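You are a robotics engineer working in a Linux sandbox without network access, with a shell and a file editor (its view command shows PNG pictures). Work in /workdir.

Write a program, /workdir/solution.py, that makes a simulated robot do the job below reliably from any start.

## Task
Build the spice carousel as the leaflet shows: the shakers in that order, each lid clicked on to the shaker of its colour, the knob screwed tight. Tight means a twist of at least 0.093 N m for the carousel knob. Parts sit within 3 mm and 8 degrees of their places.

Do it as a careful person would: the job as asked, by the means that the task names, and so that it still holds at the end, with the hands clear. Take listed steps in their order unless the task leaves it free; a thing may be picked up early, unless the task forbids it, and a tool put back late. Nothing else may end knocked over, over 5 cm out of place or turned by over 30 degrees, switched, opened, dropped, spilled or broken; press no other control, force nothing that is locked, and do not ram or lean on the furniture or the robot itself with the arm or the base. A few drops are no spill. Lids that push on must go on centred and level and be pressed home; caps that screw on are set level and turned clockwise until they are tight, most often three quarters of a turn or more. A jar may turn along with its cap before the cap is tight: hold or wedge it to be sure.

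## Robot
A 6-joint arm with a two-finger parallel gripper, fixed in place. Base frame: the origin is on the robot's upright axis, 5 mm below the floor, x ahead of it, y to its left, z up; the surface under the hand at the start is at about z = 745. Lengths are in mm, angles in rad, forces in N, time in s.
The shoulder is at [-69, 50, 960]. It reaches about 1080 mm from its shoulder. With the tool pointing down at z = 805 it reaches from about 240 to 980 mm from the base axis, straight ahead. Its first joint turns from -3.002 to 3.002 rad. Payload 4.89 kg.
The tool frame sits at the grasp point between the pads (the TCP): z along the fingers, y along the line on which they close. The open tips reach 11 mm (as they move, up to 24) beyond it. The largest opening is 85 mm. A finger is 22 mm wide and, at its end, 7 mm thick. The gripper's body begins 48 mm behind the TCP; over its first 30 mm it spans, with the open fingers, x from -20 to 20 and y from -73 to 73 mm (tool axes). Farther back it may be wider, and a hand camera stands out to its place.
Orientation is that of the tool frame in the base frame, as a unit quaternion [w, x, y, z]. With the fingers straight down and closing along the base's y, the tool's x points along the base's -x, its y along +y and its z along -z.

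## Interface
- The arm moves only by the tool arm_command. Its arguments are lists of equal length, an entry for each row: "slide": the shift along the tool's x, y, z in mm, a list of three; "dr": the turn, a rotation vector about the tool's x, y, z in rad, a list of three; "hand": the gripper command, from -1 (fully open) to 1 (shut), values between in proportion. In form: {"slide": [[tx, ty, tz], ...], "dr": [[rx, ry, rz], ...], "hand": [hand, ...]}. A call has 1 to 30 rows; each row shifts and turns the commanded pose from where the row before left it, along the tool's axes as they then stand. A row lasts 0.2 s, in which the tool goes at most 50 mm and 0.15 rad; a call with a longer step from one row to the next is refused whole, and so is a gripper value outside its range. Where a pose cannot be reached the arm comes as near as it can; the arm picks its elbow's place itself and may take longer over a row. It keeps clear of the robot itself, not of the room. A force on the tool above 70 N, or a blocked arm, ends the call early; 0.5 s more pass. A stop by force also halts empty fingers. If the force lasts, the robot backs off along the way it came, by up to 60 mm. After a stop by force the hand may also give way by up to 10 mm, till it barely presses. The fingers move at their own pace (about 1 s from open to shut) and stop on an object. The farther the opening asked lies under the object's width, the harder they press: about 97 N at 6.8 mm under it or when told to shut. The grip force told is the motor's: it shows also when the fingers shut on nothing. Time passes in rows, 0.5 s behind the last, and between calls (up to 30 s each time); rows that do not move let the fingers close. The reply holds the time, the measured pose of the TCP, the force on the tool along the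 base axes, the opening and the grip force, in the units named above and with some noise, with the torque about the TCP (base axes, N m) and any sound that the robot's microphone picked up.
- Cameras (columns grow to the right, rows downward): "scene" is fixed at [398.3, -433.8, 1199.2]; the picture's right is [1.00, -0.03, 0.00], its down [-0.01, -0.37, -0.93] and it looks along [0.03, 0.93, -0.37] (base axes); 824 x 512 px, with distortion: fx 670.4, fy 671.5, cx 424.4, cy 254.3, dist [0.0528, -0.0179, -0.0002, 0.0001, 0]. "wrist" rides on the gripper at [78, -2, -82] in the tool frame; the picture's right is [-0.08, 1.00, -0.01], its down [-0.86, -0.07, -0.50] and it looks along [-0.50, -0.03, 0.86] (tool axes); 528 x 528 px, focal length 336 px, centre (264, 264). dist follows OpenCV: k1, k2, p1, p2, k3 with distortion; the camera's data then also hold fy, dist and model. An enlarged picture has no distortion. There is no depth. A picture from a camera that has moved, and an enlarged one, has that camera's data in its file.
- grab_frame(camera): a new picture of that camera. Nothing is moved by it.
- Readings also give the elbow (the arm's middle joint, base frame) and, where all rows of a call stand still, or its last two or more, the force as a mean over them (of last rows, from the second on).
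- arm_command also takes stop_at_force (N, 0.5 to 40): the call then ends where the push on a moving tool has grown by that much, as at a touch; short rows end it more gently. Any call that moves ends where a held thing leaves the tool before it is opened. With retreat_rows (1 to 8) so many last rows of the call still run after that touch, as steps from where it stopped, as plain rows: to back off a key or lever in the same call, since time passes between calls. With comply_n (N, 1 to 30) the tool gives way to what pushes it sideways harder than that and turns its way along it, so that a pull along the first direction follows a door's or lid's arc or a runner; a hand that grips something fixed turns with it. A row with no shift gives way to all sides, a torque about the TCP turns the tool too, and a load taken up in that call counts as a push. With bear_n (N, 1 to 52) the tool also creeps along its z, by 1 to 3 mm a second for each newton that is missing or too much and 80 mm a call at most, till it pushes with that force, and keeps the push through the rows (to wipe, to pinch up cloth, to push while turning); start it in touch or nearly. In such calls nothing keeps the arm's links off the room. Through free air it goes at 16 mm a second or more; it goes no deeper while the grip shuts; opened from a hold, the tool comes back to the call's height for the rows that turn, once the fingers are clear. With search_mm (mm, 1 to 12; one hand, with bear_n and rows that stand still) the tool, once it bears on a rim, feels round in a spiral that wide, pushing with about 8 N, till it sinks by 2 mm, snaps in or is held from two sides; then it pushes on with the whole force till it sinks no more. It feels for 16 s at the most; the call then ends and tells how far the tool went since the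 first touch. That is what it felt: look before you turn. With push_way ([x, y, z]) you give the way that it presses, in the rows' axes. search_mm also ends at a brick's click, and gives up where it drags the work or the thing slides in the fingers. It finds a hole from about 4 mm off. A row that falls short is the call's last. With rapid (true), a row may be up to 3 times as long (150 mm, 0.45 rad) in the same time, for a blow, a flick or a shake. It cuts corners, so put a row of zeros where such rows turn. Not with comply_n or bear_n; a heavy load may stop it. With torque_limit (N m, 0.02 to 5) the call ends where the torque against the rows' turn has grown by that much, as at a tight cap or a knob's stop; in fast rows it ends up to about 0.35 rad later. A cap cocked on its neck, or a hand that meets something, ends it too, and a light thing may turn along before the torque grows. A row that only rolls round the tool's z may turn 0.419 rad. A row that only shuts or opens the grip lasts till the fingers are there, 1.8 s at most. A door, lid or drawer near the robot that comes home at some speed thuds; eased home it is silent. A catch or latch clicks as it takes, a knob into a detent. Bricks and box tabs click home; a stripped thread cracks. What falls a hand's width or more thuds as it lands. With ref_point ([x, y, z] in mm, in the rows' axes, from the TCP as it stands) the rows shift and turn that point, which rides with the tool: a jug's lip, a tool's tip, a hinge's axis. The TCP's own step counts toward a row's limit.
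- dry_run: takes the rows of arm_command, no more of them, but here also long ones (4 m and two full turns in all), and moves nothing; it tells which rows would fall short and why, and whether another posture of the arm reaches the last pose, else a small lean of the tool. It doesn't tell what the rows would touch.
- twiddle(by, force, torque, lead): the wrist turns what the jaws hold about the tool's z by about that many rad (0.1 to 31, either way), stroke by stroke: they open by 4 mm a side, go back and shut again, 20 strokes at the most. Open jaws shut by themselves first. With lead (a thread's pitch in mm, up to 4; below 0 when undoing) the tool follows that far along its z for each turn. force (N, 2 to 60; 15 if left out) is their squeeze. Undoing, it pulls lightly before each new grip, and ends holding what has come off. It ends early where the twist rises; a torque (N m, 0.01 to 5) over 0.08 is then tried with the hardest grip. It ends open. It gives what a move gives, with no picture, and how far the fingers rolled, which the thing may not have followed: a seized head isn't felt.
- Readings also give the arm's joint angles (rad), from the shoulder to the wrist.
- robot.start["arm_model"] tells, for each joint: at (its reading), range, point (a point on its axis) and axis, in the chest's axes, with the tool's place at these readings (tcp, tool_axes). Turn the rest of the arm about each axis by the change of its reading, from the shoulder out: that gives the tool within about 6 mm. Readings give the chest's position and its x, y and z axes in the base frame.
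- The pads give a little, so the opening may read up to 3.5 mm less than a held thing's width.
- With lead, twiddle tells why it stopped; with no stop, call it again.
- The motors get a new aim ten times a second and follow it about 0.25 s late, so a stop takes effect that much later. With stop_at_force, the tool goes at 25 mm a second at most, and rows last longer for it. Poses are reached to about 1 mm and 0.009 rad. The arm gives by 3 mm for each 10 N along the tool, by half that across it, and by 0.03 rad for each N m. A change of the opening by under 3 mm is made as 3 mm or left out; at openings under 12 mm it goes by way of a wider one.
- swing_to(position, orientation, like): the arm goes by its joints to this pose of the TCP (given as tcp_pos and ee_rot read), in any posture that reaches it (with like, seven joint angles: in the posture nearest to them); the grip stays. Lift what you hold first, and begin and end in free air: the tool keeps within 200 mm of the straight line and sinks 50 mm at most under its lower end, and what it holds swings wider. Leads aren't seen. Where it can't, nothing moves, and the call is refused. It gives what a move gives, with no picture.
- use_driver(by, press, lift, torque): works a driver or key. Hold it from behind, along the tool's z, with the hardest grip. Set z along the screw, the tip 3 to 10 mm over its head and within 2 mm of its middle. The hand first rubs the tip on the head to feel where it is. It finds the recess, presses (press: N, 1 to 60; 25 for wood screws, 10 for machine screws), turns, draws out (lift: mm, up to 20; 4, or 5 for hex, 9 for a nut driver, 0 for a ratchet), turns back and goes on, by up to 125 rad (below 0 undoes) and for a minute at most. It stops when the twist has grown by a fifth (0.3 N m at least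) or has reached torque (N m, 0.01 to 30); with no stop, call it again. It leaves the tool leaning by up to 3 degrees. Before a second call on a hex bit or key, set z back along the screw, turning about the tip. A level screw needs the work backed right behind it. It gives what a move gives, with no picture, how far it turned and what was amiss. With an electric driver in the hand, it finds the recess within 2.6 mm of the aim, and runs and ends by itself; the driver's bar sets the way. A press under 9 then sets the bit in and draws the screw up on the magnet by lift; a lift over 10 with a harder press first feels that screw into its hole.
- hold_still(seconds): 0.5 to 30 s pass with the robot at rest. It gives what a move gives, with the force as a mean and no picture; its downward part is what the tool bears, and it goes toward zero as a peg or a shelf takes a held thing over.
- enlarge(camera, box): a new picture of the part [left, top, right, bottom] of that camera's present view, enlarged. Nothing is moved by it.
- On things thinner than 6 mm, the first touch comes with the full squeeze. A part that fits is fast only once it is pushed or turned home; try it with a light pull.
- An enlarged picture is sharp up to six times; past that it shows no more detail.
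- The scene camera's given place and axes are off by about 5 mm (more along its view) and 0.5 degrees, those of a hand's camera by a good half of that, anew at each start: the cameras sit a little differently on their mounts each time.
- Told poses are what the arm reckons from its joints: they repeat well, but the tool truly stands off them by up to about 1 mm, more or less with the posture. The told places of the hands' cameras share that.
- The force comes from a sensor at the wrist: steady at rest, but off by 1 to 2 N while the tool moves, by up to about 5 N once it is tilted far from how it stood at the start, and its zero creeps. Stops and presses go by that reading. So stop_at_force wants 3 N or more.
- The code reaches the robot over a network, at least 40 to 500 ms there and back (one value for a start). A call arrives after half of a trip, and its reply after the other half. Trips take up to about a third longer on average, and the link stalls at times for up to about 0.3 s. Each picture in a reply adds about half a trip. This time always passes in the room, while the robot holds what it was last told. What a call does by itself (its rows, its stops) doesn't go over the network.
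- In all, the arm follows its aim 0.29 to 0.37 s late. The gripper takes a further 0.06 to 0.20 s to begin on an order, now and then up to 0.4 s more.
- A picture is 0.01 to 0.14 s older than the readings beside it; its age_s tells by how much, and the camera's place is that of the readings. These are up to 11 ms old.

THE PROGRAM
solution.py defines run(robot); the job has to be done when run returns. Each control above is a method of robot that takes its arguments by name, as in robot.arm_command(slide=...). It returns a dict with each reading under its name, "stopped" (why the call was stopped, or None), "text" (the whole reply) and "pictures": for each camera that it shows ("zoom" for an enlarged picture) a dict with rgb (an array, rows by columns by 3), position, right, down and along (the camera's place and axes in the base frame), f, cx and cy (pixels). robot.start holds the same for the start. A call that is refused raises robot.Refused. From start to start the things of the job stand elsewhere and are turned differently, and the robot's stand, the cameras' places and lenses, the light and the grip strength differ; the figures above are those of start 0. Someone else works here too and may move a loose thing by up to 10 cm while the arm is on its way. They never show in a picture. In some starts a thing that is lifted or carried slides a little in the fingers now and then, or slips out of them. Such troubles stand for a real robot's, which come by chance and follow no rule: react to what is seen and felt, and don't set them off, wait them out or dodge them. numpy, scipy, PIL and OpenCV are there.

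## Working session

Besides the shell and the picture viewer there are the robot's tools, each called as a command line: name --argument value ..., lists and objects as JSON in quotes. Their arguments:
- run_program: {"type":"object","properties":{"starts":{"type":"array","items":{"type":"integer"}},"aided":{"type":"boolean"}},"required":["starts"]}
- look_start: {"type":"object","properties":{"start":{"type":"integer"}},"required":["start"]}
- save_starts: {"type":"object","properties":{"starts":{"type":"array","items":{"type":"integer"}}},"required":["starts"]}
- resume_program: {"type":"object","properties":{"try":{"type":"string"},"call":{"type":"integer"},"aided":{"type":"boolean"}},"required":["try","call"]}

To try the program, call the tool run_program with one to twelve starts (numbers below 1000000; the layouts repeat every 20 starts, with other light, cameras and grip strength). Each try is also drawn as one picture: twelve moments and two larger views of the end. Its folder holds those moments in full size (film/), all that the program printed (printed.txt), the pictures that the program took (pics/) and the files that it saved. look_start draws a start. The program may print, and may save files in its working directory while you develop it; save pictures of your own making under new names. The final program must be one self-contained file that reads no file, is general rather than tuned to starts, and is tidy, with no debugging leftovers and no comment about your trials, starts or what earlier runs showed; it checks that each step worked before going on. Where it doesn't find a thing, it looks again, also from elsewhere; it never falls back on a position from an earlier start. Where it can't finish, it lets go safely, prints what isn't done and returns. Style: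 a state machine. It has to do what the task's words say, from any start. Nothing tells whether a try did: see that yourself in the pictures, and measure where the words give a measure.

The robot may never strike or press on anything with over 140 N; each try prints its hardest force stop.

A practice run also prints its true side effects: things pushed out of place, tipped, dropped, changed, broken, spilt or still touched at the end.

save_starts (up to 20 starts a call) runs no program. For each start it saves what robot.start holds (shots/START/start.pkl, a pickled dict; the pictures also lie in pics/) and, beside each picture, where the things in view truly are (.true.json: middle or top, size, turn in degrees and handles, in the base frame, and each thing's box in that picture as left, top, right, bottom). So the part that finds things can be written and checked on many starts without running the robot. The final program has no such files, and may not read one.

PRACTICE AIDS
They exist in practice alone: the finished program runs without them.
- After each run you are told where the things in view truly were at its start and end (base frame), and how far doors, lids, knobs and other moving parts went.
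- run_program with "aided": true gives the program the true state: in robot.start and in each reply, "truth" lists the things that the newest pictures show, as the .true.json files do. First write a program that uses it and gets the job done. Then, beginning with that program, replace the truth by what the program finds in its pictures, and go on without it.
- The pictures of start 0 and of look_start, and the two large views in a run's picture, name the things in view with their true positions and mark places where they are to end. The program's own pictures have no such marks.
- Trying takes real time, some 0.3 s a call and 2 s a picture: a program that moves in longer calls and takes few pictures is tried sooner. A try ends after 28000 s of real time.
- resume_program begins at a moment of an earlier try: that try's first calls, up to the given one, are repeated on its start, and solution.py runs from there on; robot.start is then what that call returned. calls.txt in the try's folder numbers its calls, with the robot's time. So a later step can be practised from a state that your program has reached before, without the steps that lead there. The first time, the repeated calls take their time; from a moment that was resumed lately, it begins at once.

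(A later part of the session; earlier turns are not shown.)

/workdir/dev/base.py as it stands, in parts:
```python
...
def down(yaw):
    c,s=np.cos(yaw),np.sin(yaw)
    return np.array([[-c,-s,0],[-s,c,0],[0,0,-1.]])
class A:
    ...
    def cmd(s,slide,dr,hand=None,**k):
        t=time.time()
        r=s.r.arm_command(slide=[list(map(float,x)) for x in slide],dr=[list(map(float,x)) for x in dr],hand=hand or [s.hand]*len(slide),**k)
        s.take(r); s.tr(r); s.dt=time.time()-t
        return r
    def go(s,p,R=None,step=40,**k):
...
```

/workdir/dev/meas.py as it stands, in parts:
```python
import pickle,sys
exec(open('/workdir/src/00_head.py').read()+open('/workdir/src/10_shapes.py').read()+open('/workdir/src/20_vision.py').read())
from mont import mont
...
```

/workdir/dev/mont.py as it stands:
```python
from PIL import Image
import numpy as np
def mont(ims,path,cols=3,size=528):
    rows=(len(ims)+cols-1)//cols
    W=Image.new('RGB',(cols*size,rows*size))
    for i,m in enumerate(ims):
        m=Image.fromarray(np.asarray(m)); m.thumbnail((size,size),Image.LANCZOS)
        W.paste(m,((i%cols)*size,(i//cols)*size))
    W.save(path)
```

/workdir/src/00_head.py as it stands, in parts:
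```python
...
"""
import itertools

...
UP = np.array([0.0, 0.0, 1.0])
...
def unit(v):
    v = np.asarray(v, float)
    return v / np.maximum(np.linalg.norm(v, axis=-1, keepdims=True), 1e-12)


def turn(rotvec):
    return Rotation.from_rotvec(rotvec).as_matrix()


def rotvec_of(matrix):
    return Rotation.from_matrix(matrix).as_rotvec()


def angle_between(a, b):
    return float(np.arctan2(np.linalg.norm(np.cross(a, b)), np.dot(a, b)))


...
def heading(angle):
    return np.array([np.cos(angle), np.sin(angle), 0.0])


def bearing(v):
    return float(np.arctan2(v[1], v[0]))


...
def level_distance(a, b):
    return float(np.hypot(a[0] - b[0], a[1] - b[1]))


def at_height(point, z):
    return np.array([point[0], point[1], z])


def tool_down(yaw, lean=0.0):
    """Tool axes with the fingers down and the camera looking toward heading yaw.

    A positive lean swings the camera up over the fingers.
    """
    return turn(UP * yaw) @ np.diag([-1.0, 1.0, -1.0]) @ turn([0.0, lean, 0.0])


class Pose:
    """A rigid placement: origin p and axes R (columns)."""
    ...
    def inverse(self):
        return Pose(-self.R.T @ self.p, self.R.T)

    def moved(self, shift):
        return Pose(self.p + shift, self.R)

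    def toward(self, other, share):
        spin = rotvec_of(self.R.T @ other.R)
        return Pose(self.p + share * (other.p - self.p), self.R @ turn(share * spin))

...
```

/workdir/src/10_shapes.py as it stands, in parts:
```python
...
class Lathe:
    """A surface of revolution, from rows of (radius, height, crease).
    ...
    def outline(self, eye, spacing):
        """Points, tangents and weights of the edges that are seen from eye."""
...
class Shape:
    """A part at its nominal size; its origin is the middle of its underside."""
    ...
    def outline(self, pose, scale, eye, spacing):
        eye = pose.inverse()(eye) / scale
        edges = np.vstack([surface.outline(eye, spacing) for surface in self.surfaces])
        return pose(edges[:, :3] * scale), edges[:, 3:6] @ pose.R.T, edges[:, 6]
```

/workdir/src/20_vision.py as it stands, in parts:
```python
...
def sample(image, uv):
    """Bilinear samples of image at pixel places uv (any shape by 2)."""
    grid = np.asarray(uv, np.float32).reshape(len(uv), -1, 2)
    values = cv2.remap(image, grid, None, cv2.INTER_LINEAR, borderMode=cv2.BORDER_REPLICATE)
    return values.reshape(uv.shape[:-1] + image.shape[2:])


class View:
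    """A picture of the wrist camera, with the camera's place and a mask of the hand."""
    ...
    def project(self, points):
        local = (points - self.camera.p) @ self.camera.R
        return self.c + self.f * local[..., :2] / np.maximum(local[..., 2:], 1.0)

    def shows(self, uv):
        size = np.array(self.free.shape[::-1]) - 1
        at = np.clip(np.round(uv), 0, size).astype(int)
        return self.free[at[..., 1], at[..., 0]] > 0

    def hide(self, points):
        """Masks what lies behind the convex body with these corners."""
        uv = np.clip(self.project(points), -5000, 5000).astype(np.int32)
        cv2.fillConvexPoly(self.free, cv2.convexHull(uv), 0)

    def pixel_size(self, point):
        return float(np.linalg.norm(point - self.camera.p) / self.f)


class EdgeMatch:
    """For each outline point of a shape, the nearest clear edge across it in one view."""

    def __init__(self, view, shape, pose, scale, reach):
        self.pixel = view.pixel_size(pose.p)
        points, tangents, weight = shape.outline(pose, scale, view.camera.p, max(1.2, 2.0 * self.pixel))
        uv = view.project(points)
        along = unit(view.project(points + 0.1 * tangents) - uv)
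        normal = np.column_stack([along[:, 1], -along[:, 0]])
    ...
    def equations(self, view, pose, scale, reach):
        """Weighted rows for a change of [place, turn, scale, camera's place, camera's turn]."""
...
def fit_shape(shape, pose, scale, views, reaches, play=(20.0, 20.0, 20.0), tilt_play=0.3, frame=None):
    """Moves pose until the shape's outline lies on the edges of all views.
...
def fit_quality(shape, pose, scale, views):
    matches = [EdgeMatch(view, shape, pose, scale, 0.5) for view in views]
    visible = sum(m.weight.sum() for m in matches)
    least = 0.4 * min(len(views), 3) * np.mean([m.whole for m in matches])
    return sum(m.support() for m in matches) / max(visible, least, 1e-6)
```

View /workdir/v/a.png

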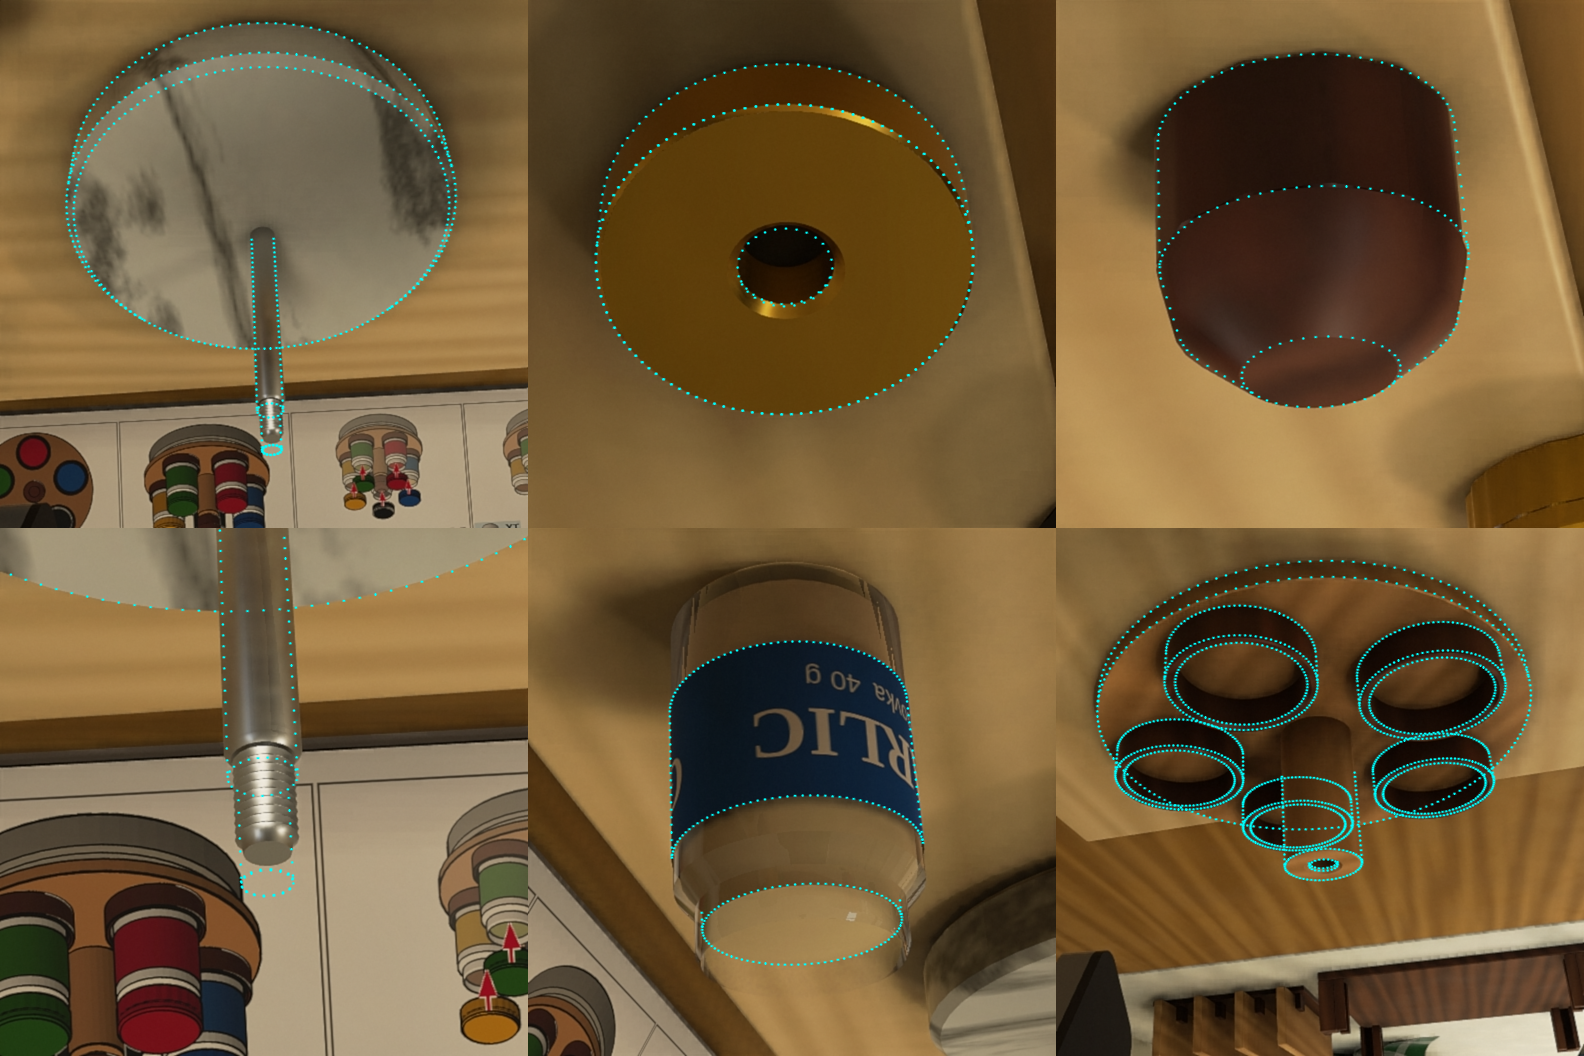

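```bash
cd /workdir && cat dev/base.py > solution.py; cat >> solution.py <<'EOF'
def run(robot):
    a=A(robot)
    F=np.array(a.T['carousel foot']['centre']); yaw=np.radians(a.T['carousel foot']['yaw']+90)
    z0=a.T['carousel foot']['foot_top_z'][0]
    v=np.array([np.cos(yaw),np.sin(yaw),0]); u=np.array([v[1],-v[0],0]); F[2]=z0; Z=np.array([0,0,1.])
    R=down(yaw); P=F+170*Z; O=[0,0,0]
    def e(P): return (R.T@(a.p-P)).round(1).tolist(), (1000*Rot.from_matrix(R.T@a.R).as_rotvec()).round().astype(int).tolist()
    a.go(P,R); print(e(P)); Q=a.p.copy()
    for d in [0.3]*8+[-0.5]*6:
        a.cmd([[d,0,0]],[O]); print(d,e(Q),a.last['joint angles'])
    for mode in ('fast','slow','dither'):
        for d in ([20,0,0],[0,20,0],[0,0,20],[-15,-15,10]):
            a.go(P+d,R)
            dd=R.T@(P-a.p); rv=Rot.from_matrix(a.R.T@R).as_rotvec()
            if mode=='fast': a.cmd([dd],[rv])
            elif mode=='slow': a.cmd([dd*k for k in (.5,.25,.12,.06,.04,.02,.01)],[rv]+[O]*6)
            else: a.cmd([dd*k for k in (1,.2,-.35,.25,-.15,.05)],[rv]+[O]*5)
            x=e(P); a.cmd([O]*3,[O]*3); print(mode,d,x,e(P))
    for h in (-0.5,0,0.3,0.26,0,-0.4):
        a.hand=h; a.cmd([O],[O]); print(h,a.last['gripper_width'],a.last['clock'],end='; ')
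    a.hand=0; a.cmd([O],[O])
    P=F-55*v+60*Z; a.go(P+100*Z,R); a.go(P,R)
    for st,n in ((5,6),(1,20),(0.5,30)):
        a.cmd([[0,0,st]]*n,[O]*n,stop_at_force=5); print(st,a.p-F,a.last['wrist_force'],a.last['stopped'],a.last['clock'],a.last['gripper_width'])
        a.cmd([O]*2,[O]*2); print('  ',a.p-F,a.last['mean force'])
        a.go(P,R); print('  ',e(P))
    a.cmd([O]*10,[O]*10,bear_n=10); print(a.last['text'][:330],a.p-F)
    a.cmd([O]*2,[O]*2); print('  ',a.p-F,a.last['mean force'])
    a.go(P+100*Z,R); print('  ',e(P))
    print(robot.dry_run(slide=[[-600,0,0]],dr=[O],hand=[0]))
    print(robot.dry_run(slide=[[-60,0,0]],dr=[O],hand=[0]))
EOF
sed -i 's/^        print(.go./        if r["stopped"]: print("go"/' solution.py; sed -i 's/print(robot.dry_run(\(.*\)))$/print({k:x for k,x in robot.dry_run(\1).items() if k!="truth"})/' solution.py
```

```text
(no output)
```

run_program --starts '[19]' --aided true

```text
start 19: the program ran to its end; ended at 100 s after 74 calls; force stops 0; side effects: none; picture: runs/006_start19/film.png
truly, at the start (base frame, mm): bearing ring middle [491.0, -37.0, 755.0], turned -10.0 degrees; spice turntable middle [647.0, 229.0, 782.0], turned -132.0 degrees; red paprika shaker middle [568.0, -298.0, 783.0], turned 68.0 degrees; green marjoram shaker middle [534.0, -217.0, 783.0], turned 151.0 degrees; yellow caraway shaker middle [749.0, -329.0, 783.0], turned 69.0 degrees; black pepper shaker middle [527.0, -125.0, 783.0], turned 164.0 degrees; blue garlic shaker middle [715.0, -220.0, 783.0], turned 26.0 degrees; red shaker lid middle [479.0, -263.0, 757.0], turned 151.0 degrees; green shaker lid middle [742.0, -380.0, 757.0], turned -70.0 degrees; yellow shaker lid middle [473.0, 241.0, 757.0],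 turned 55.0 degrees; black shaker lid middle [456.0, 32.0, 755.0], turned 125.0 degrees; blue shaker lid middle [505.0, -399.0, 749.0], turned 167.0 degrees; carousel knob middle [492.0, 136.0, 764.0], turned -96.0 degrees; carousel foot middle [642.0, -39.0, 809.0], turned -91.0 degrees; carousel parts board middle [622.0, -39.0, 746.0], turned -91.0 degrees; spice carousel leaflet middle [898.0, -41.0, 874.0], turned -92.0 degrees
truly, at the end (base frame, mm): bearing ring middle [491.0, -37.0, 755.0], turned -10.0 degrees; spice turntable middle [647.0, 229.0, 782.0], turned -132.0 degrees; red paprika shaker middle [568.0, -298.0, 783.0], turned 68.0 degrees; green marjoram shaker middle [534.0, -217.0, 783.0], turned 151.0 degrees; yellow caraway shaker middle [749.0, -329.0, 783.0], turned 69.0 degrees; black pepper shaker middle [527.0, -125.0, 783.0], turned 164.0 degrees; blue garlic shaker middle [715.0, -220.0, 783.0], turned 26.0 degrees; red shaker lid middle [479.0, -263.0, 757.0], turned 151.0 degrees; green shaker lid middle [742.0, -380.0, 757.0], turned -70.0 degrees; yellow shaker lid middle [473.0, 241.0, 757.0], turned 55.0 degrees; black shaker lid middle [456.0, 32.0, 755.0], turned 125.0 degrees; blue shaker lid middle [505.0, -399.0, 749.0], turned 167.0 degrees; carousel knob middle [492.0, 136.0, 764.0], turned -96.0 degrees; carousel foot middle [642.0, -39.0, 809.0], turned -91.0 degrees; carousel parts board middle [622.0, -39.0, 746.0], turned -91.0 degrees; spice carousel leaflet middle [898.0, -41.0, 874.0], turned -92.0 degrees
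0.2], [6, 6, -7]) ([-0.1, 0.1, 0.0], [6, 4, -7])
slow [20, 0, 0] ([0.4, -0.4, 0.4], [-2, -2, 1]) ([0.4, -0.4, 0.4], [-2, -2, 1])
slow [0, 20, 0] ([-0.3, 0.9, -0.2], [0, -2, 3]) ([-0.3, -0.4, 0.0], [-2, -2, 1])
slow [0, 0, 20] ([-0.3, 0.6, 0.1], [0, -2, 1]) ([-0.3, 0.6, 0.1], [0, -2, 1])
slow [-15, -15, 10] ([-0.4, -0.2, 0.1], [0, -2, 1]) ([-0.4, -0.2, 0.1], [0, -2, 1])
dither [20, 0, 0] ([0.9, 0.1, 0.1], [6, 2, 3]) ([0.8, 0.1, 0.1], [6, 2, 3])
dither [0, 20, 0] ([-0.2, 0.5, 0.0], [0, -2, 3]) ([-0.2, 0.5, 0.0], [0, -2, 3])
dither [0, 0, 20] ([-0.3, 0.0, 1.1], [4, 8, 3]) ([-0.3, 0.0, 1.1], [4, 8, 3])
dither [-15, -15, 10] ([-0.4, 0.1, -0.6], [0, -4, -7]) ([-0.4, 0.1, -0.6], [0, -4, -7])
-0.5 64.4 65.8; 0 42.4 67.1; 0.3 30.4 68.3; 0.26 30.4 69.2; 0 42.4 70.6; -0.4 59.2 71.9; 5 [-55.3   1.2  46.8] [-0.5, 0.3, 1.3] stopped in row 5: the force on the tool changed by as much as was asked; the commanded pose now lies on the row's line, as far along as the tool got 77.3 42.4
   [-55.3   1.1  46.9] [-0.8, 0.39, 0.87]
   ([-0.1, -0.2, 0.3], [0, -4, 1])
1 [-54.4   0.9  46.5] [-0.4, 0.1, -0.1] stopped in row 17: the force on the tool changed by as much as was asked; the commanded pose now lies on the row's line, as far along as the tool got 83.4 42.4
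   [-54.3   0.8  46.5] [-0.38, 0.18, -0.1]
   ([0.5, 0.3, -0.5], [8, 2, 1])
0.5 [-55.6   0.9  46.8] [-0.1, -0.6, 0.7] stopped in row 30: the force on the tool changed by as much as was asked; the commanded pose now lies on the row's line, as far along as the tool got 92.6 42.4
   [-55.6   0.9  46.9] [-0.22, -0.39, 0.59]
   ([0.0, 0.4, 0.3], [-6, 2, 1])
clock: 97.5
tcp_pos: [587.3, -38.2, 796.6]
ee_rot: [0.0, 0.009, 1.0, 0.001]
wrist_force: [-2.9, 0.5, 10.7]
mean force: [-1.38, 0.07, 6.76]
torque: [0.02, -0.1, -0.03]
gripper_width: 42.4
gripper_force: 1.6
joint angles: [-0.33, 0.417, 0.0, 2.066, 2.484, 1.569, -0.311]
elbow: [224.9, -49.2, 1349.0]
joints allow a turn about the t [-54.7   0.8  46.6]
   [-54.7   0.8  46.6] [-2.71, 0.54, 10.9]
   ([0.2, 0.3, -96.5], [-4, 0, 1])
{'stopped': None, 'text': 'would fall short: row 1 (row 1: joint 3 at its end (1 is at the shoulder); short by 222.0 mm and 0.0 rad; no clear posture reaches the last pose from here)', 'would fall short': 'row 1 (row 1: joint 3 at its end (1 is at the shoulder); short by 222.0 mm and 0.0 rad; no clear posture reaches the last pose from here)', 'pictures': {}}
{'stopped': None, 'text': 'every row is in reach', 'every row is in reach': '', 'pictures': {}}
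```

```bash
cd /workdir && head -30 runs/006_start19/printed.txt
```

```text
([0.1, -0.0, -0.3], [0, 0, 1])
0.3 ([0.0, 0.0, 0.0], [0, 0, 1]) [-0.298, 0.314, 0.0, 1.798, 2.112, 1.569, -0.281]
0.3 ([1.0, 0.5, -0.1], [0, 0, 1]) [-0.298, 0.312, 0.0, 1.801, 2.114, 1.569, -0.279]
0.3 ([1.0, 0.5, -0.1], [0, 0, 1]) [-0.298, 0.312, 0.0, 1.801, 2.114, 1.569, -0.279]
0.3 ([1.0, 0.5, -0.1], [0, 0, 1]) [-0.298, 0.312, 0.0, 1.801, 2.114, 1.569, -0.279]
0.3 ([1.6, -0.5, -0.1], [0, 0, 1]) [-0.3, 0.311, 0.0, 1.801, 2.114, 1.569, -0.281]
0.3 ([1.6, -0.4, -0.1], [0, 0, 1]) [-0.3, 0.311, 0.0, 1.801, 2.114, 1.569, -0.281]
0.3 ([2.6, 0.3, 0.0], [0, 0, 1]) [-0.3, 0.309, 0.0, 1.805, 2.114, 1.569, -0.281]
0.3 ([2.5, 0.3, 0.0], [0, 0, 1]) [-0.3, 0.309, 0.0, 1.805, 2.114, 1.569, -0.281]
-0.5 ([2.5, 0.3, 0.0], [0, 0, 1]) [-0.3, 0.309, 0.0, 1.805, 2.114, 1.569, -0.281]
-0.5 ([1.6, -0.4, 0.1], [0, 0, 1]) [-0.3, 0.311, 0.0, 1.801, 2.114, 1.569, -0.281]
-0.5 ([1.6, -0.3, 0.1], [0, 0, 1]) [-0.3, 0.311, 0.0, 1.801, 2.114, 1.569, -0.281]
-0.5 ([0.2, -0.1, 0.0], [0, 0, 1]) [-0.298, 0.314, 0.0, 1.798, 2.112, 1.571, -0.281]
-0.5 ([0.2, -0.2, 0.0], [0, 0, 1]) [-0.298, 0.314, 0.0, 1.798, 2.112, 1.569, -0.281]
-0.5 ([0.2, -0.2, 0.0], [0, 0, 1]) [-0.298, 0.314, 0.0, 1.798, 2.112, 1.569, -0.281]
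fast [20, 0, 0] ([-0.1, -0.6, -0.3], [-2, -2, 1]) ([-0.2, -0.5, -0.2], [0, 0, 1])
fast [0, 20, 0] ([0.1, 0.2, -0.1], [-2, 0, 1]) ([0.1, 0.4, -0.1], [0, 0, 1])
fast [0, 0, 20] ([0.3, 0.4, -0.2], [-2, 0, 1]) ([0.4, 0.4, -0.5], [0, 0, 1])
fast [-15, -15, 10] ([-0.2, 0.1, 0.2], [6, 6, -7]) ([-0.1, 0.1, 0.0], [6, 4, -7])
slow [20, 0, 0] ([0.4, -0.4, 0.4], [-2, -2, 1]) ([0.4, -0.4, 0.4], [-2, -2, 1])
slow [0, 20, 0] ([-0.3, 0.9, -0.2], [0, -2, 3]) ([-0.3, -0.4, 0.0], [-2, -2, 1])
slow [0, 0, 20] ([-0.3, 0.6, 0.1], [0, -2, 1]) ([-0.3, 0.6, 0.1], [0, -2, 1])
slow [-15, -15, 10] ([-0.4, -0.2, 0.1], [0, -2, 1]) ([-0.4, -0.2, 0.1], [0, -2, 1])
dither [20, 0, 0] ([0.9, 0.1, 0.1], [6, 2, 3]) ([0.8, 0.1, 0.1], [6, 2, 3])
dither [0, 20, 0] ([-0.2, 0.5, 0.0], [0, -2, 3]) ([-0.2, 0.5, 0.0], [0, -2, 3])
dither [0, 0, 20] ([-0.3, 0.0, 1.1], [4, 8, 3]) ([-0.3, 0.0, 1.1], [4, 8, 3])
dither [-15, -15, 10] ([-0.4, 0.1, -0.6], [0, -4, -7]) ([-0.4, 0.1, -0.6], [0, -4, -7])
-0.5 64.4 65.8; 0 42.4 67.1; 0.3 30.4 68.3; 0.26 30.4 69.2; 0 42.4 70.6; -0.4 59.2 71.9; 5 [-55.3   1.2  46.8] [-0.5, 0.3, 1.3] stopped in row 5: the force on the tool changed by as much as was asked; the commanded pose now lies on the row's line, as far along as the tool got 77.3 42.4
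   [-55.3   1.1  46.9] [-0.8, 0.39, 0.87]
   ([-0.1, -0.2, 0.3], [0, -4, 1])
```

```bash
cd /workdir/src && cat >> 10_shapes.py <<'EOF'
FOOT_TOP, SPINDLE_TOP = 24.8, 120.0
SEAT_CIRCLE, SEAT_FLOOR, SEAT_RIM = 56.85, 7.9, 21.0
HUB_RADIUS = 14.4
BOARD_THICKNESS = 8.5

FOOT_DISC = Lathe([(0, 3.8, 0), (77.6, 3.8, 1), (77.6, 21.6, 0.4), (74.5, FOOT_TOP, 0.4), (0, FOOT_TOP, 0)])
SPINDLE_TIP = Lathe([(3.85, 108, 0), (3.85, 118.8, 0), (2.7, SPINDLE_TOP, 0.5), (0, SPINDLE_TOP, 0)])
PLATE = Lathe([(0, 0, 0), (85.66, 0, 1), (85.66, 6.7, 0.3), (84.6, SEAT_FLOOR, 0), (0, SEAT_FLOOR, 0)])
HUB = Lathe([(HUB_RADIUS, 30, 0), (HUB_RADIUS, 64.8, 0.6), (13.7, 65.5, 0), (6.9, 65.5, -0.3),
             (5.35, 63.9, -0.7), (5.35, 0, 0)])
SEATS = [Lathe([(25.6, 7.8, 0), (25.6, SEAT_FLOOR, 1), (25.6, 20.1, 0.2), (22.1, 20.1, -0.7), (22.1, SEAT_FLOOR, 0)],
               SEAT_CIRCLE * heading(k * 2 * np.pi / 5)) for k in range(5)]
RING_BORE = Lathe([(12, 9.8, 0), (7.0, 9.8, -0.5), (5.55, 8.3, -1), (5.55, 0, 0)])
LABEL = Lathe([(21.5, 16.9, 0), (21.5, 17, 1), (21.5, 46.8, 1), (21.5, 46.9, 0)])
SPICE_TOP = Lathe([(16.8, 56, 0), (16.8, 59.7, 0.6), (0, 59.7, 0)])

SHAPES = {
    "foot": Shape(77.6, SPINDLE_TOP, [FOOT_DISC, SPINDLE_TIP]),
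    "ring": Shape(21.9, 9.8, [Lathe([(0, 0, 0), (21.9, 0, 1), (21.9, 8.9, 0.4), (21.0, 9.8, 0), (0, 9.8, 0)]),
                              RING_BORE]),
    "turntable": Shape(85.66, 65.5, [PLATE, HUB] + SEATS, keyed=True),
    "knob": Shape(15.9, 27.6, [Lathe([(0, 0, 0), (15.75, 0, 1), (15.9, 15.4, 0.3), (14.25, 22, 0), (8, 27.6, 0.3),
                                      (0, 27.6, 0)])]),
    "shaker": Shape(21.5, 66.6, [LABEL, SPICE_TOP]),
    "lid": Shape(21.7, 15.0, [Lathe([(0, 0, 0), (21.15, 0, 1), (21.66, 13.5, 0.3), (20.2, 15, 0.2), (0, 15, 0)])]),
}


EOF
cat > 30_arm.py <<'EOF'
# --------------------------------------------------------------------- arm

class Setback(Exception):
    """A step did not work; the state machine decides what to try next."""


def tip_reach(width):
    """How far the finger tips stand beyond the TCP at this opening."""
    return float(np.sqrt(57.15 ** 2 - (min(width, 85.0) / 2 - 5) ** 2) - 33.0)


def hand_boxes(width):
    """The gripper as boxes (low corner, high corner) in the tool frame; the fingers come first."""
    tip, pad = tip_reach(width), width / 2
    finger = [((-11, pad, tip - 38), (11, pad + 8, tip)),
              ((-8, pad + 8, tip - 38), (8, pad + 14, tip - 7)),
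              ((-14, pad, -85), (14, min(pad + 32, 74), tip - 37))]
    mirrored = [((a[0], -b[1], a[2]), (b[0], -a[1], b[2])) for a, b in finger]
    return np.array(finger + mirrored + [((-20, -45, -80), (20, 45, -48)), ((-20, -70, -90), (20, 70, -62)),
                                         ((38, -22, -120), (108, 22, -68)), ((-62, -22, -120), (-20, 22, -70))], float)


def box_corners(box, margin=0.0):
    return np.array(list(itertools.product(*zip(box[0] - margin, box[1] + margin))))


class Linkage:
    """Where the arm's links are for a pose of the tool, in the posture that it starts in."""

    def __init__(self, start):
        model = start["arm_model"]
        point, axis = np.array(model["point"]), np.array(model["axis"])
        self.base = point[0] + start["chest position"]
        self.offset = (point[5] - point[0]) @ axis[1]
        self.upper, self.fore = (np.linalg.norm(np.cross(point[j] - point[i], axis[1])) for i, j in ((1, 3), (3, 4)))
        self.side = (point[5] - point[4]) @ axis[1]
        self.link = abs((point[6] - point[5]) @ axis[5])
        self.stem = abs((np.array(model["tcp"]) - point[5]) @ axis[6])

    def spheres(self, tool):
        """Rows of (x, y, z, radius) that cover wrist and forearm; None if the pose is out of reach."""
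        head = tool.p - self.stem * tool.axis
        span = level_distance(head, self.base)
        if span < 2.2 * self.offset:
            return None
        normal = heading(bearing(head - self.base) - np.arcsin(self.offset / span) + np.pi / 2)
        ahead = unit(np.cross(tool.axis, normal))
        wrist = head - self.link * ahead
        chord = wrist - self.base - self.offset * normal
        length = np.linalg.norm(chord)
        if (not 230 < length < self.upper + self.fore - 12 or abs(tool.axis @ normal) > 0.88
                or angle_between(-tool.R[:, 0], ahead) > 2.6):
            return None
        bend = np.arccos((length ** 2 + self.fore ** 2 - self.upper ** 2) / (2 * length * self.fore))
        back = turn(normal * bend) @ -unit(chord)
        stem = [(*(tool.p - d * tool.axis), 43) for d in (110, 135, 160, 190)]
        joints = [(*p, 62) for p in (head, (head + wrist) / 2, wrist, wrist - 0.5 * self.side * normal)]
        fore = [(*(wrist - self.side * normal + d * back), 62) for d in (0, 60, 120, 180)]
        return np.array(stem + joints + fore)


class Arm:
    """The robot's controls, in poses of the base frame."""

    def __init__(self, robot):
        self.robot = robot
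        self.linkage = Linkage(robot.start)
        self.opening = 85.0
        self.take(robot.start)
        self.aim = self.pose
        self.mount_error = Pose([0, 0, 0])
        self.lens = View(robot.start["pictures"]["wrist"], self.mount_error)
        self.told_mount = self.pose.inverse() @ self.lens.told

    def take(self, reply):
        w, x, y, z = reply["ee_rot"]
        self.reply = reply
        self.pose = Pose(reply["tcp_pos"], Rotation.from_quat([x, y, z, w]).as_matrix())
        self.force = np.array(reply["wrist_force"], float)
        self.width = reply["gripper_width"]

    def call(self, control, **arguments):
        try:
            return getattr(self.robot, control)(**arguments)
        except self.robot.Refused as refusal:
            raise Setback(f"the robot refused {control}: {refusal}") from refusal

    def resync(self):
        """Reckons the commanded pose from the measured one and from how far the arm gives."""
        give = self.pose.R @ (np.array([0.15, 0.15, 0.3]) * (self.force @ self.pose.R))
        self.aim = self.pose.moved(-give if np.linalg.norm(self.force) > 5 else np.zeros(3))

    def rows(self, poses, **options):
        """Runs one row to each pose. Returns why the call was stopped, or None."""
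        steps = [a.inverse() @ b for a, b in zip([self.aim] + poses, poses)]
        self.take(self.call("arm_command", slide=[s.p.tolist() for s in steps],
                            dr=[rotvec_of(s.R).tolist() for s in steps],
                            hand=[1 - self.opening / 42.5] * len(steps), **options))
        self.aim = poses[-1]
        astray = (np.linalg.norm(self.aim.p - self.pose.p) > 2.2
                  or np.linalg.norm(rotvec_of(self.aim.R.T @ self.pose.R)) > 0.02)
        if self.reply["stopped"] or astray or "bear_n" in options:
            self.resync()
        return self.reply["stopped"]

    def move(self, *waypoints, pace=40.0, **options):
        """Goes through the waypoints in straight lines, easing into the last. Returns why it stopped, or None."""
        poses = []
        for a, b in zip((self.aim,) + waypoints, waypoints):
            need = max(np.linalg.norm(b.p - a.p) / pace, np.linalg.norm(rotvec_of(a.R.T @ b.R)) / 0.14)
            shares = list(np.linspace(0, 1, int(need) + 2)[1:])
            if b is waypoints[-1] and need > 0.3 and pace > 10:
                shares.insert(-1, 1 - 0.08 / need)
            poses += [a.toward(b, share) for share in shares]
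        for batch in np.array_split(np.arange(len(poses)), (len(poses) + 29) // 30):
            if self.rows([poses[i] for i in batch], **options):
                break
        return self.reply["stopped"]

    def move_freely(self, *waypoints, pace=40.0):
        if self.move(*waypoints, pace=pace) or np.linalg.norm(self.pose.p - waypoints[-1].p) > 12:
            raise Setback(f"the arm did not get there: {self.reply['stopped']}")

    def feel(self, target, force):
        """Goes slowly to target; tells whether a touch of that force ended the move."""
        return bool(self.move(target, pace=5.0, stop_at_force=force))

    def settle(self, target):
        """Brings the measured pose, not just the commanded one, to target."""
        for _ in range(3):
            miss, twist = target.p - self.pose.p, rotvec_of(target.R @ self.pose.R.T)
            if np.linalg.norm(miss) < 0.6 and np.linalg.norm(twist) < 0.006:
                break
            goal = Pose(self.aim.p + miss, turn(twist) @ self.aim.R)
            self.move_freely(goal.moved(3 * UP), goal, pace=10.0)
        self.aim = target

    def grip(self, opening):
        self.opening = float(np.clip(opening, 0, 85))
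        self.rows([self.aim] * 2)

    def rest(self):
        """Stands still for a moment; returns the mean force on the tool."""
        self.rows([self.aim] * 3)
        return np.array(self.reply.get("mean force", self.force), float)

    def heard(self, sound):
        return sound in self.reply["text"].lower()

    @property
    def mount(self):
        return self.told_mount @ self.mount_error

    def look(self, point=None, radius=None):
        """A view of the wrist camera: the whole picture, or enlarged to a ball round point."""
        if point is None:
            picture = self.call("grab_frame", camera="wrist")["pictures"]["wrist"]
        else:
            self.lens.camera = self.pose @ self.mount
            uv = self.lens.project(point + radius * np.vstack([self.lens.camera.R.T, -self.lens.camera.R.T]))
            size = min(self.lens.rgb.shape[:2])
            side = int(np.clip(1.15 * np.ptp(uv, axis=0).max(), size / 6, size))
            left, top = (int(c) for c in np.clip(uv.mean(axis=0) - side / 2, 0, size - side))
            picture = self.call("enlarge", camera="wrist", box=[left, top, left + side, top + side])["pictures"]["zoom"]
        view = View(picture, self.mount_error)
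        self.pose = view.told @ self.told_mount.inverse()
        for box in hand_boxes(self.width)[:7]:
            view.hide(self.pose(box_corners(box, 1.0)))
        return view


EOF
cat > ../dev/devhead.py <<'EOF'


# ---- development wrapper
import pickle, time, traceback
np.set_printoptions(precision=2, suppress=True, linewidth=200)
LOG = []
LINES = []
TRUTH = {}
def dbg(*a):
    LINES.append(f"[{len(LOG)}] " + " ".join(str(np.round(x, 2)) if isinstance(x, (float, np.floating)) else str(x) for x in a))
class Spy:
    def __init__(self, robot):
        self.r = robot; self.start = robot.start; self.Refused = robot.Refused
        for t in robot.start.get("truth") or []: TRUTH[t["name"]] = t
    def __getattr__(self, name):
        def f(**k):
            r = getattr(self.r, name)(**k)
            for t in r.get("truth") or []: TRUTH[t["name"]] = t
            q = dict(r); q["pictures"] = {c: {a: b for a, b in p.items() if a != "rgb"} for c, p in r["pictures"].items()}
            LOG.append((name, k, q))
            known = ("clock", "tcp_pos", "ee_rot", "wrist_force", "mean force", "torque", "gripper_", "joint", "elbow", "chest")
            extra = [l for l in r["text"].split("\n") if not l.startswith(known) and "times; it has" not in l and l.strip()]
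            if extra and name not in ("grab_frame", "enlarge"):
                dbg("   ", name, {a: b for a, b in k.items() if a not in ("slide", "dr", "hand")}, " | ".join(extra).replace("the force on the tool changed by as much as was asked; the commanded pose now lies on the row's line, as far along as the tool got", "touch"), r.get("tcp_pos"), r.get("wrist_force"), r.get("torque"), r.get("gripper_width"))
            return r
        return f
_run = run
def run(robot):
    t = time.time()
    try:
        (globals().get("devrun") or _run)(Spy(robot))
    except Exception:
        dbg(traceback.format_exc()); print("CRASH")
    dbg("real", time.time() - t, "cpu", time.process_time())
    open("dbg.txt", "w").write("\n".join(LINES) + "\n")
    pickle.dump((robot.start, LOG), open("log.pkl", "wb"))
EOF
cat > ../build.sh <<'EOF'
#!/bin/bash
# build.sh [extra dev file] : development build;  build.sh final : clean build (drops dbg lines)
cd /workdir
if [ "$1" = final ]; then cat src/*.py | grep -v '^\s*dbg(' > solution.py; else cat src/*.py dev/devhead.py $1 > solution.py; fi
python3 -c "import ast;ast.parse(open('/workdir/solution.py').read())"
EOF
chmod +x ../build.sh
cat > 90_run.py <<'EOF'
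def run(robot):
    Job(robot).run()
EOF
cd ..; python3 -c "
import json,pickle,glob,numpy as np
for s in sorted(int(p.split('/')[1]) for p in glob.glob('shots/*')):
    d=pickle.load(open(f'shots/{s}/start.pkl','rb')); c=d['pictures']['scene']
    X=c['position']+c['along']*(830-c['position'][2])/c['along'][2]
    T={}
    for k in ('scene','wrist'):
        for t in json.load(open(f'shots/{s}/pics/000_{k}.true.json'))['things']: T[t['name']]=t
    if 'carousel foot' in T: print(s,(X[:2]-T['carousel foot']['centre'][:2]).round(),int(np.hypot(*T['carousel foot']['centre'][:2])),round(np.degrees(np.arctan2(*T['carousel foot']['centre'][1::-1]))-T['carousel foot']['yaw']-90),end='; ')
    else: print(s,'abs',X[:2].round(),end='; ')
"
```

```text
0 abs [424. 491.]; 1 [   6. -130.] 760 5; 2 [-90.  73.] 835 1; 3 abs [512. 345.]; 4 [-12. 102.] 652 1; 5 abs [436. 508.]; 6 abs [489. 347.]; 7 [-84.  57.] 662 7; 8 [-25. -99.] 710 -4; 9 [-21. -54.] 670 6; 10 [ -75. -101.] 836 0; 11 [-73.  32.] 645 -4; 12 [ 38. 119.] 646 -1; 13 abs [574. 401.]; 14 abs [735. -70.]; 15 abs [ 590. -256.]; 16 [ 75. -18.] 724 -3; 17 abs [420. 453.]; 18 [ 329. -133.] 688 1; 19 [-23.  67.] 643 -2; 20 [  38. -113.] 668 1; 21 abs [654. 509.]; 29 abs [342. 435.]; 32 abs [565.  -8.]; 33 [  51. -200.] 757 -3; 38 abs [571. 367.]; 41 abs [352. 635.]; 49 [218. -82.] 670 6; 58 [ 69. -38.] 688 1; 1001 [-47. 186.] 760 5; 500009 abs [312. 557.]; 
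```

```bash
cd /workdir/src && python3 - <<'EOF'
p='20_vision.py'; s=open(p).read()
s=s.replace('''    def pixel_size(self, point):
        return float(np.linalg.norm(point - self.camera.p) / self.f)
''','''    def pixel_size(self, point):
        return float(np.linalg.norm(point - self.camera.p) / self.f)

    @functools.cached_property
    def grain(self):
        """For each pixel, the doubled angle of its edge's normal (cosine, sine), and whether it is unmasked."""
        gx, gy = (cv2.Sobel(self.tone, cv2.CV_32F, i, 1 - i, scale=0.125) for i in (1, 0))
        field = np.dstack([(gx * gx - gy * gy).sum(axis=2), 2 * (gx * gy).sum(axis=2)])
        power = np.linalg.norm(field, axis=2)
        field /= (0.75 * power + 0.25 * cv2.dilate(power, np.ones((5, 5))) + 0.028 ** 2)[..., None]
        return np.dstack([cv2.GaussianBlur(field, (0, 0), 0.6), np.ones_like(power)]) * self.free[..., None]
''')
s+='''def sweep(shape, attitude, scale, views, spots):
    """How well edges run along the outline of the shape, posed as attitude and moved to each spot (x, y)."""
    scores = np.zeros(len(spots))
    _, tiles = np.unique(np.floor(spots / 60), axis=0, return_inverse=True)
    for members in ndimage.value_indices(tiles.ravel()).values():
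        shifts = np.pad(spots[members], ((0, 0), (0, 1)))
        centre = shifts.mean(axis=0)
        pose, total, visible = attitude.moved(centre), 0.0, 0.0
        for view in views:
            near = view.project(pose.p + (shape.radius + 30) * np.vstack([np.eye(3), -np.eye(3)]))
            if not view.shows(near).any():
                continue
            points, tangents, weight = shape.outline(pose, scale, view.camera.p, 3.5)
            along = unit(view.project(points + 0.1 * tangents) - view.project(points))
            weight = weight / weight.sum()
            template = -weight[:, None] * np.column_stack([along[:, 0] ** 2 - along[:, 1] ** 2, 2 * along.prod(axis=1)])
            grain = sample(view.grain, view.project(points + (shifts - centre)[:, None]))
            total = total + np.einsum("spk,pk->s", grain[..., :2], template)
            visible = visible + grain[..., 2] @ weight
        scores[members] = total / np.maximum(visible, 0.75 * min(len(views), 2))
    return scores


def best_spots(spots, scores, apart, most, least=0.0):
    """Indices of the highest scores that lie at least apart from each other."""
    scores, chosen = scores.copy(), []
    while len(chosen) < most and len(scores) and scores.max() > least:
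        chosen.append(int(scores.argmax()))
        scores[np.linalg.norm(spots - spots[chosen[-1]], axis=1) < apart] = -np.inf
    return chosen


def grid(frame, across, along, step):
    """Spots (x, y) that cover a rectangle of frame's plane."""
    u, v = np.meshgrid(np.arange(*across, step), np.arange(*along, step))
    return frame(np.column_stack([u.ravel(), v.ravel(), np.zeros(u.size)]))[:, :2]


def disc_points(radius, height, inner=0.0):
    """Points spread evenly over a disc or annulus."""
    k = np.arange(60)
    r = np.sqrt(inner ** 2 + (radius ** 2 - inner ** 2) * (k + 0.5) / len(k))
    return np.column_stack([r * np.cos(2.4 * k), r * np.sin(2.4 * k), np.full(len(k), height)])


def colour_at(view, points):
    """The median colour at those of the points that the view shows; None if it shows too few."""
    uv = view.project(points)
    uv = uv[view.shows(uv)]
    return np.median(sample(view.rgb, uv), axis=0) if len(uv) > 0.4 * len(points) else None


def tint(rgb):
    """Red and blue against green, on a scale that does not depend on brightness."""
    red, green, blue = np.log(np.asarray(rgb, float).T + 12)
    return np.array([red - green, blue - green]).T


def find_foot(view, frame, height):
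    """The pale, colourless disc in one overview, with its quality; its height is only as good as the scale."""
    shape, spots, found = Shape(77.6, FOOT_TOP, [FOOT_DISC]), grid(frame, (-400, 400), (-200, 400), 4.0), []
    for z in height + np.array([-30, 0, 30]):
        for i in best_spots(spots, sweep(shape, Pose([0, 0, z]), 0.97, [view], spots), 40, 3, 0.1):
            pose, quality = fit_shape(shape, Pose([*spots[i], z]), 0.97, [view], [5, 4, 3, 2, 2], (20, 20, 40), 1e-3)
            face = colour_at(view, pose(disc_points(65, FOOT_TOP)))
            around = colour_at(view, pose(disc_points(110, 0, inner=90)))
            if quality > 0.3 and face is not None and around is not None and np.diff(tint(face) - tint(around)) > 0.15:
                found.append((pose, quality))
    return max(found, key=lambda f: f[1], default=(None, 0.0))


def calibrate(views, foot):
    """Fits the foot's place, the kit's scale and the wrist camera's mounting error to views from all round."""
    shape, scale, error = SHAPES["foot"], 0.97, Pose([0, 0, 0])
    free = [0, 1, 2, 6, 7, 8, 9, 10, 11, 12]
    stiff = np.diag([1e-3] * 3 + [10.0] + [0.3] * 3 + [200.0] * 3)
    for reach in (8, 6, 5, 4, 3, 3, 2, 2, 1.5, 1.5, 1, 1, 1, 0.7, 0.7, 0.5, 0.5, 0.5):
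        gone = np.concatenate([np.zeros(3), [scale - 0.97], error.p, rotvec_of(error.R)])
        systems = [EdgeMatch(v, shape, foot, scale, reach).equations(v, foot, scale, min(reach, 2)) for v in views]
        rows = np.vstack([s[0][:, free] for s in systems] + [stiff])
        step = np.linalg.lstsq(rows, np.concatenate([s[1] for s in systems] + [-stiff @ gone]), rcond=None)[0]
        foot, scale, error = foot.moved(step[:3]), scale + step[3], error @ Pose(step[4:7], turn(step[7:]))
        for view in views:
            view.camera = view.told @ error
    return foot, scale, error, min(fit_quality(shape, foot, scale, [view]) for view in views)


'''
s=s.replace("equations(v, foot, scale, min(reach, 2))","equations(v, foot, scale, reach)")
open(p,'w').write(s)
p='00_head.py'; s=open(p).read().replace('import itertools','import functools\nimport itertools'); open(p,'w').write(s)
EOF
cat > ../dev/lib.py <<'EOF'
import pickle,sys,glob,json,time,os
exec(''.join(open(f).read() for f in sorted(glob.glob('/workdir/src/*.py'))))
sys.path.insert(0,'/workdir/dev')
from mont import mont
from PIL import Image
np.set_printoptions(precision=2,suppress=True,linewidth=200)
def dbg(*a): print(*[np.round(x,2) if isinstance(x,(float,np.floating)) else x for x in a])
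def draw(v,shape,pose,scale,im=None,col=(0,255,255)):
    im=v.rgb.copy() if im is None else im
    P,T,w=shape.outline(pose,scale,v.camera.p,max(1.2,4*v.pixel_size(pose.p)))
    for u in v.project(P): cv2.circle(im,(int(u[0]*16),int(u[1]*16)),10,col,-1,cv2.LINE_AA,4)
    return im
def masked(v):
    im=v.rgb.copy(); c,_=cv2.findContours(v.free,cv2.RETR_LIST,cv2.CHAIN_APPROX_NONE); cv2.drawContours(im,c,-1,(255,0,255),1); return im
def rundir(n): return glob.glob(f'/workdir/runs/{int(n):03d}_*')[0]
def load(n):
    d=rundir(n); start,L=pickle.load(open(d+'/log.pkl','rb'))
    files=[f for f in sorted(glob.glob(d+'/pics/*.png'),key=lambda f:int(os.path.basename(f).split('_')[0])) if not os.path.basename(f).startswith('000')]
    k=0
    for name,a,r in L:
        for c,p in r['pictures'].items():
            p['file']=files[k] if k<len(files) else None; k+=1
    return start,L
def truth(start,L,upto=None):
    T={t['name']:t for t in start.get('truth') or []}
    for n,a,r in L[:upto]:
        for t in r.get('truth') or []: T[t['name']]=t
    return T
def view(start,L,i,err=None):
    err=err or Pose([0,0,0]); p=dict(list(L[i][2]['pictures'].values())[0]); p['rgb']=np.array(Image.open(p['file']).convert('RGB'))
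    w=[start['gripper_width']]+[r['gripper_width'] for n,a,r in L[:i] if 'gripper_width' in r]
    q=start['ee_rot']; m=Pose(start['tcp_pos'],Rotation.from_quat(q[1:]+q[:1]).as_matrix()).inverse()@View(start['pictures']['wrist'],Pose([0,0,0])).told
    v=View(p,err); v.tool=v.told@m.inverse()
    for b in hand_boxes(w[-1])[:7]: v.hide(v.tool(box_corners(b,1.0)))
    return v
def pics(L): return [i for i,l in enumerate(L) if l[2]['pictures']]
EOF
cat > ../dev/collect.py <<'EOF'
def stance(arm, point, yaw, distance, ahead, aside=0.0, lean=0.0):
    R = tool_down(yaw, lean)
    ray = R @ unit([-np.tan(ahead), np.tan(aside), 1.0])
    return Pose(point - distance * ray - R @ arm.mount.p, R)
def devrun(robot):
    arm = Arm(robot)
    c = robot.start["pictures"]["scene"]
    X = c["position"] + c["along"] * (830 - c["position"][2]) / c["along"][2]
    for d in (0, .5, -.5):
        yaw = bearing(X) + d
        arm.move_freely(Pose(at_height(arm.pose.p, 1120), arm.pose.R), Pose(600 * heading(yaw) + 1160 * UP, tool_down(yaw)))
        foot, q = find_foot(arm.look(), Pose(600 * heading(yaw), turn(UP * (yaw - np.pi / 2))), 748)
        if foot: break
    dbg("foot", foot.p, q)
    yaw = bearing(foot.p)
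    fr = Pose(foot.p, turn(UP * (yaw - np.pi / 2)))
    for u, v in ((-260, -270), (-260, -50), (-40, -50), (-40, -270), (170, -270), (380, -270), (380, -50), (170, -50)):
        R = tool_down(yaw)
        t = Pose(fr([u, v, 420]) - R @ arm.mount.p, R)
        while arm.linkage.spheres(t) is None: t = t.moved(-10 * heading(bearing(t.p)))
        arm.move_freely(t); arm.look()
    views = []
    for dy, dist, ahead, aside, lean in ((0, 310, .3, 0, 0), (1.5, 310, .35, .2, 0), (0, 290, .35, 0, -0.5), (-1.5, 310, .35, -.2, 0), (0, 290, .3, 0, .45)):
        t = stance(arm, foot.p + 40 * UP, yaw + dy, dist, ahead, aside, lean)
        n = 0
        while arm.linkage.spheres(t) is None: t = t.moved(-10 * heading(bearing(t.p))); n += 1
        if n: dbg("pulled", n)
        arm.move_freely(t); views.append(arm.look(foot.p + 40 * UP, 95))
    f, s, e, q = calibrate(views, foot)
    dbg("cal", f.p, s * 100, e.p, np.degrees(rotvec_of(e.R)), q, TRUTH.get("carousel foot"))
    t = stance(arm, fr([0, 230, 120]), yaw, 400, .15, 0, -0.6)
    arm.move_freely(t); arm.look(); arm.look(fr([0, 230, 120]), 200)
EOF
cd ../dev; cat > t1.py <<'EOF'
from lib import *
L=pickle.load(open('../runs/004_start9/log.pkl','rb'))
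for l in L[:3]:
    v=View(l['pic'],Pose([0,0,0]))
    for b in hand_boxes(85)[:7]: v.hide(Pose(l['p'],l['R'])(box_corners(b,1.0)))
    t=time.time(); f,q=find_foot(v,Pose(l['p'],turn(UP*(0.87-np.pi/2))),748); print(f and f.p,q,time.time()-t)
EOF
python3 t1.py; cd ..; ./build.sh dev/collect.py
```

```text
[374.12 557.72 740.36] 0.6064313393392401 1.3619301319122314
[374.67 556.2  741.03] 0.6258096431860376 1.3320770263671875
[372.76 558.04 743.1 ] 0.6460863174054212 1.3412950038909912
```

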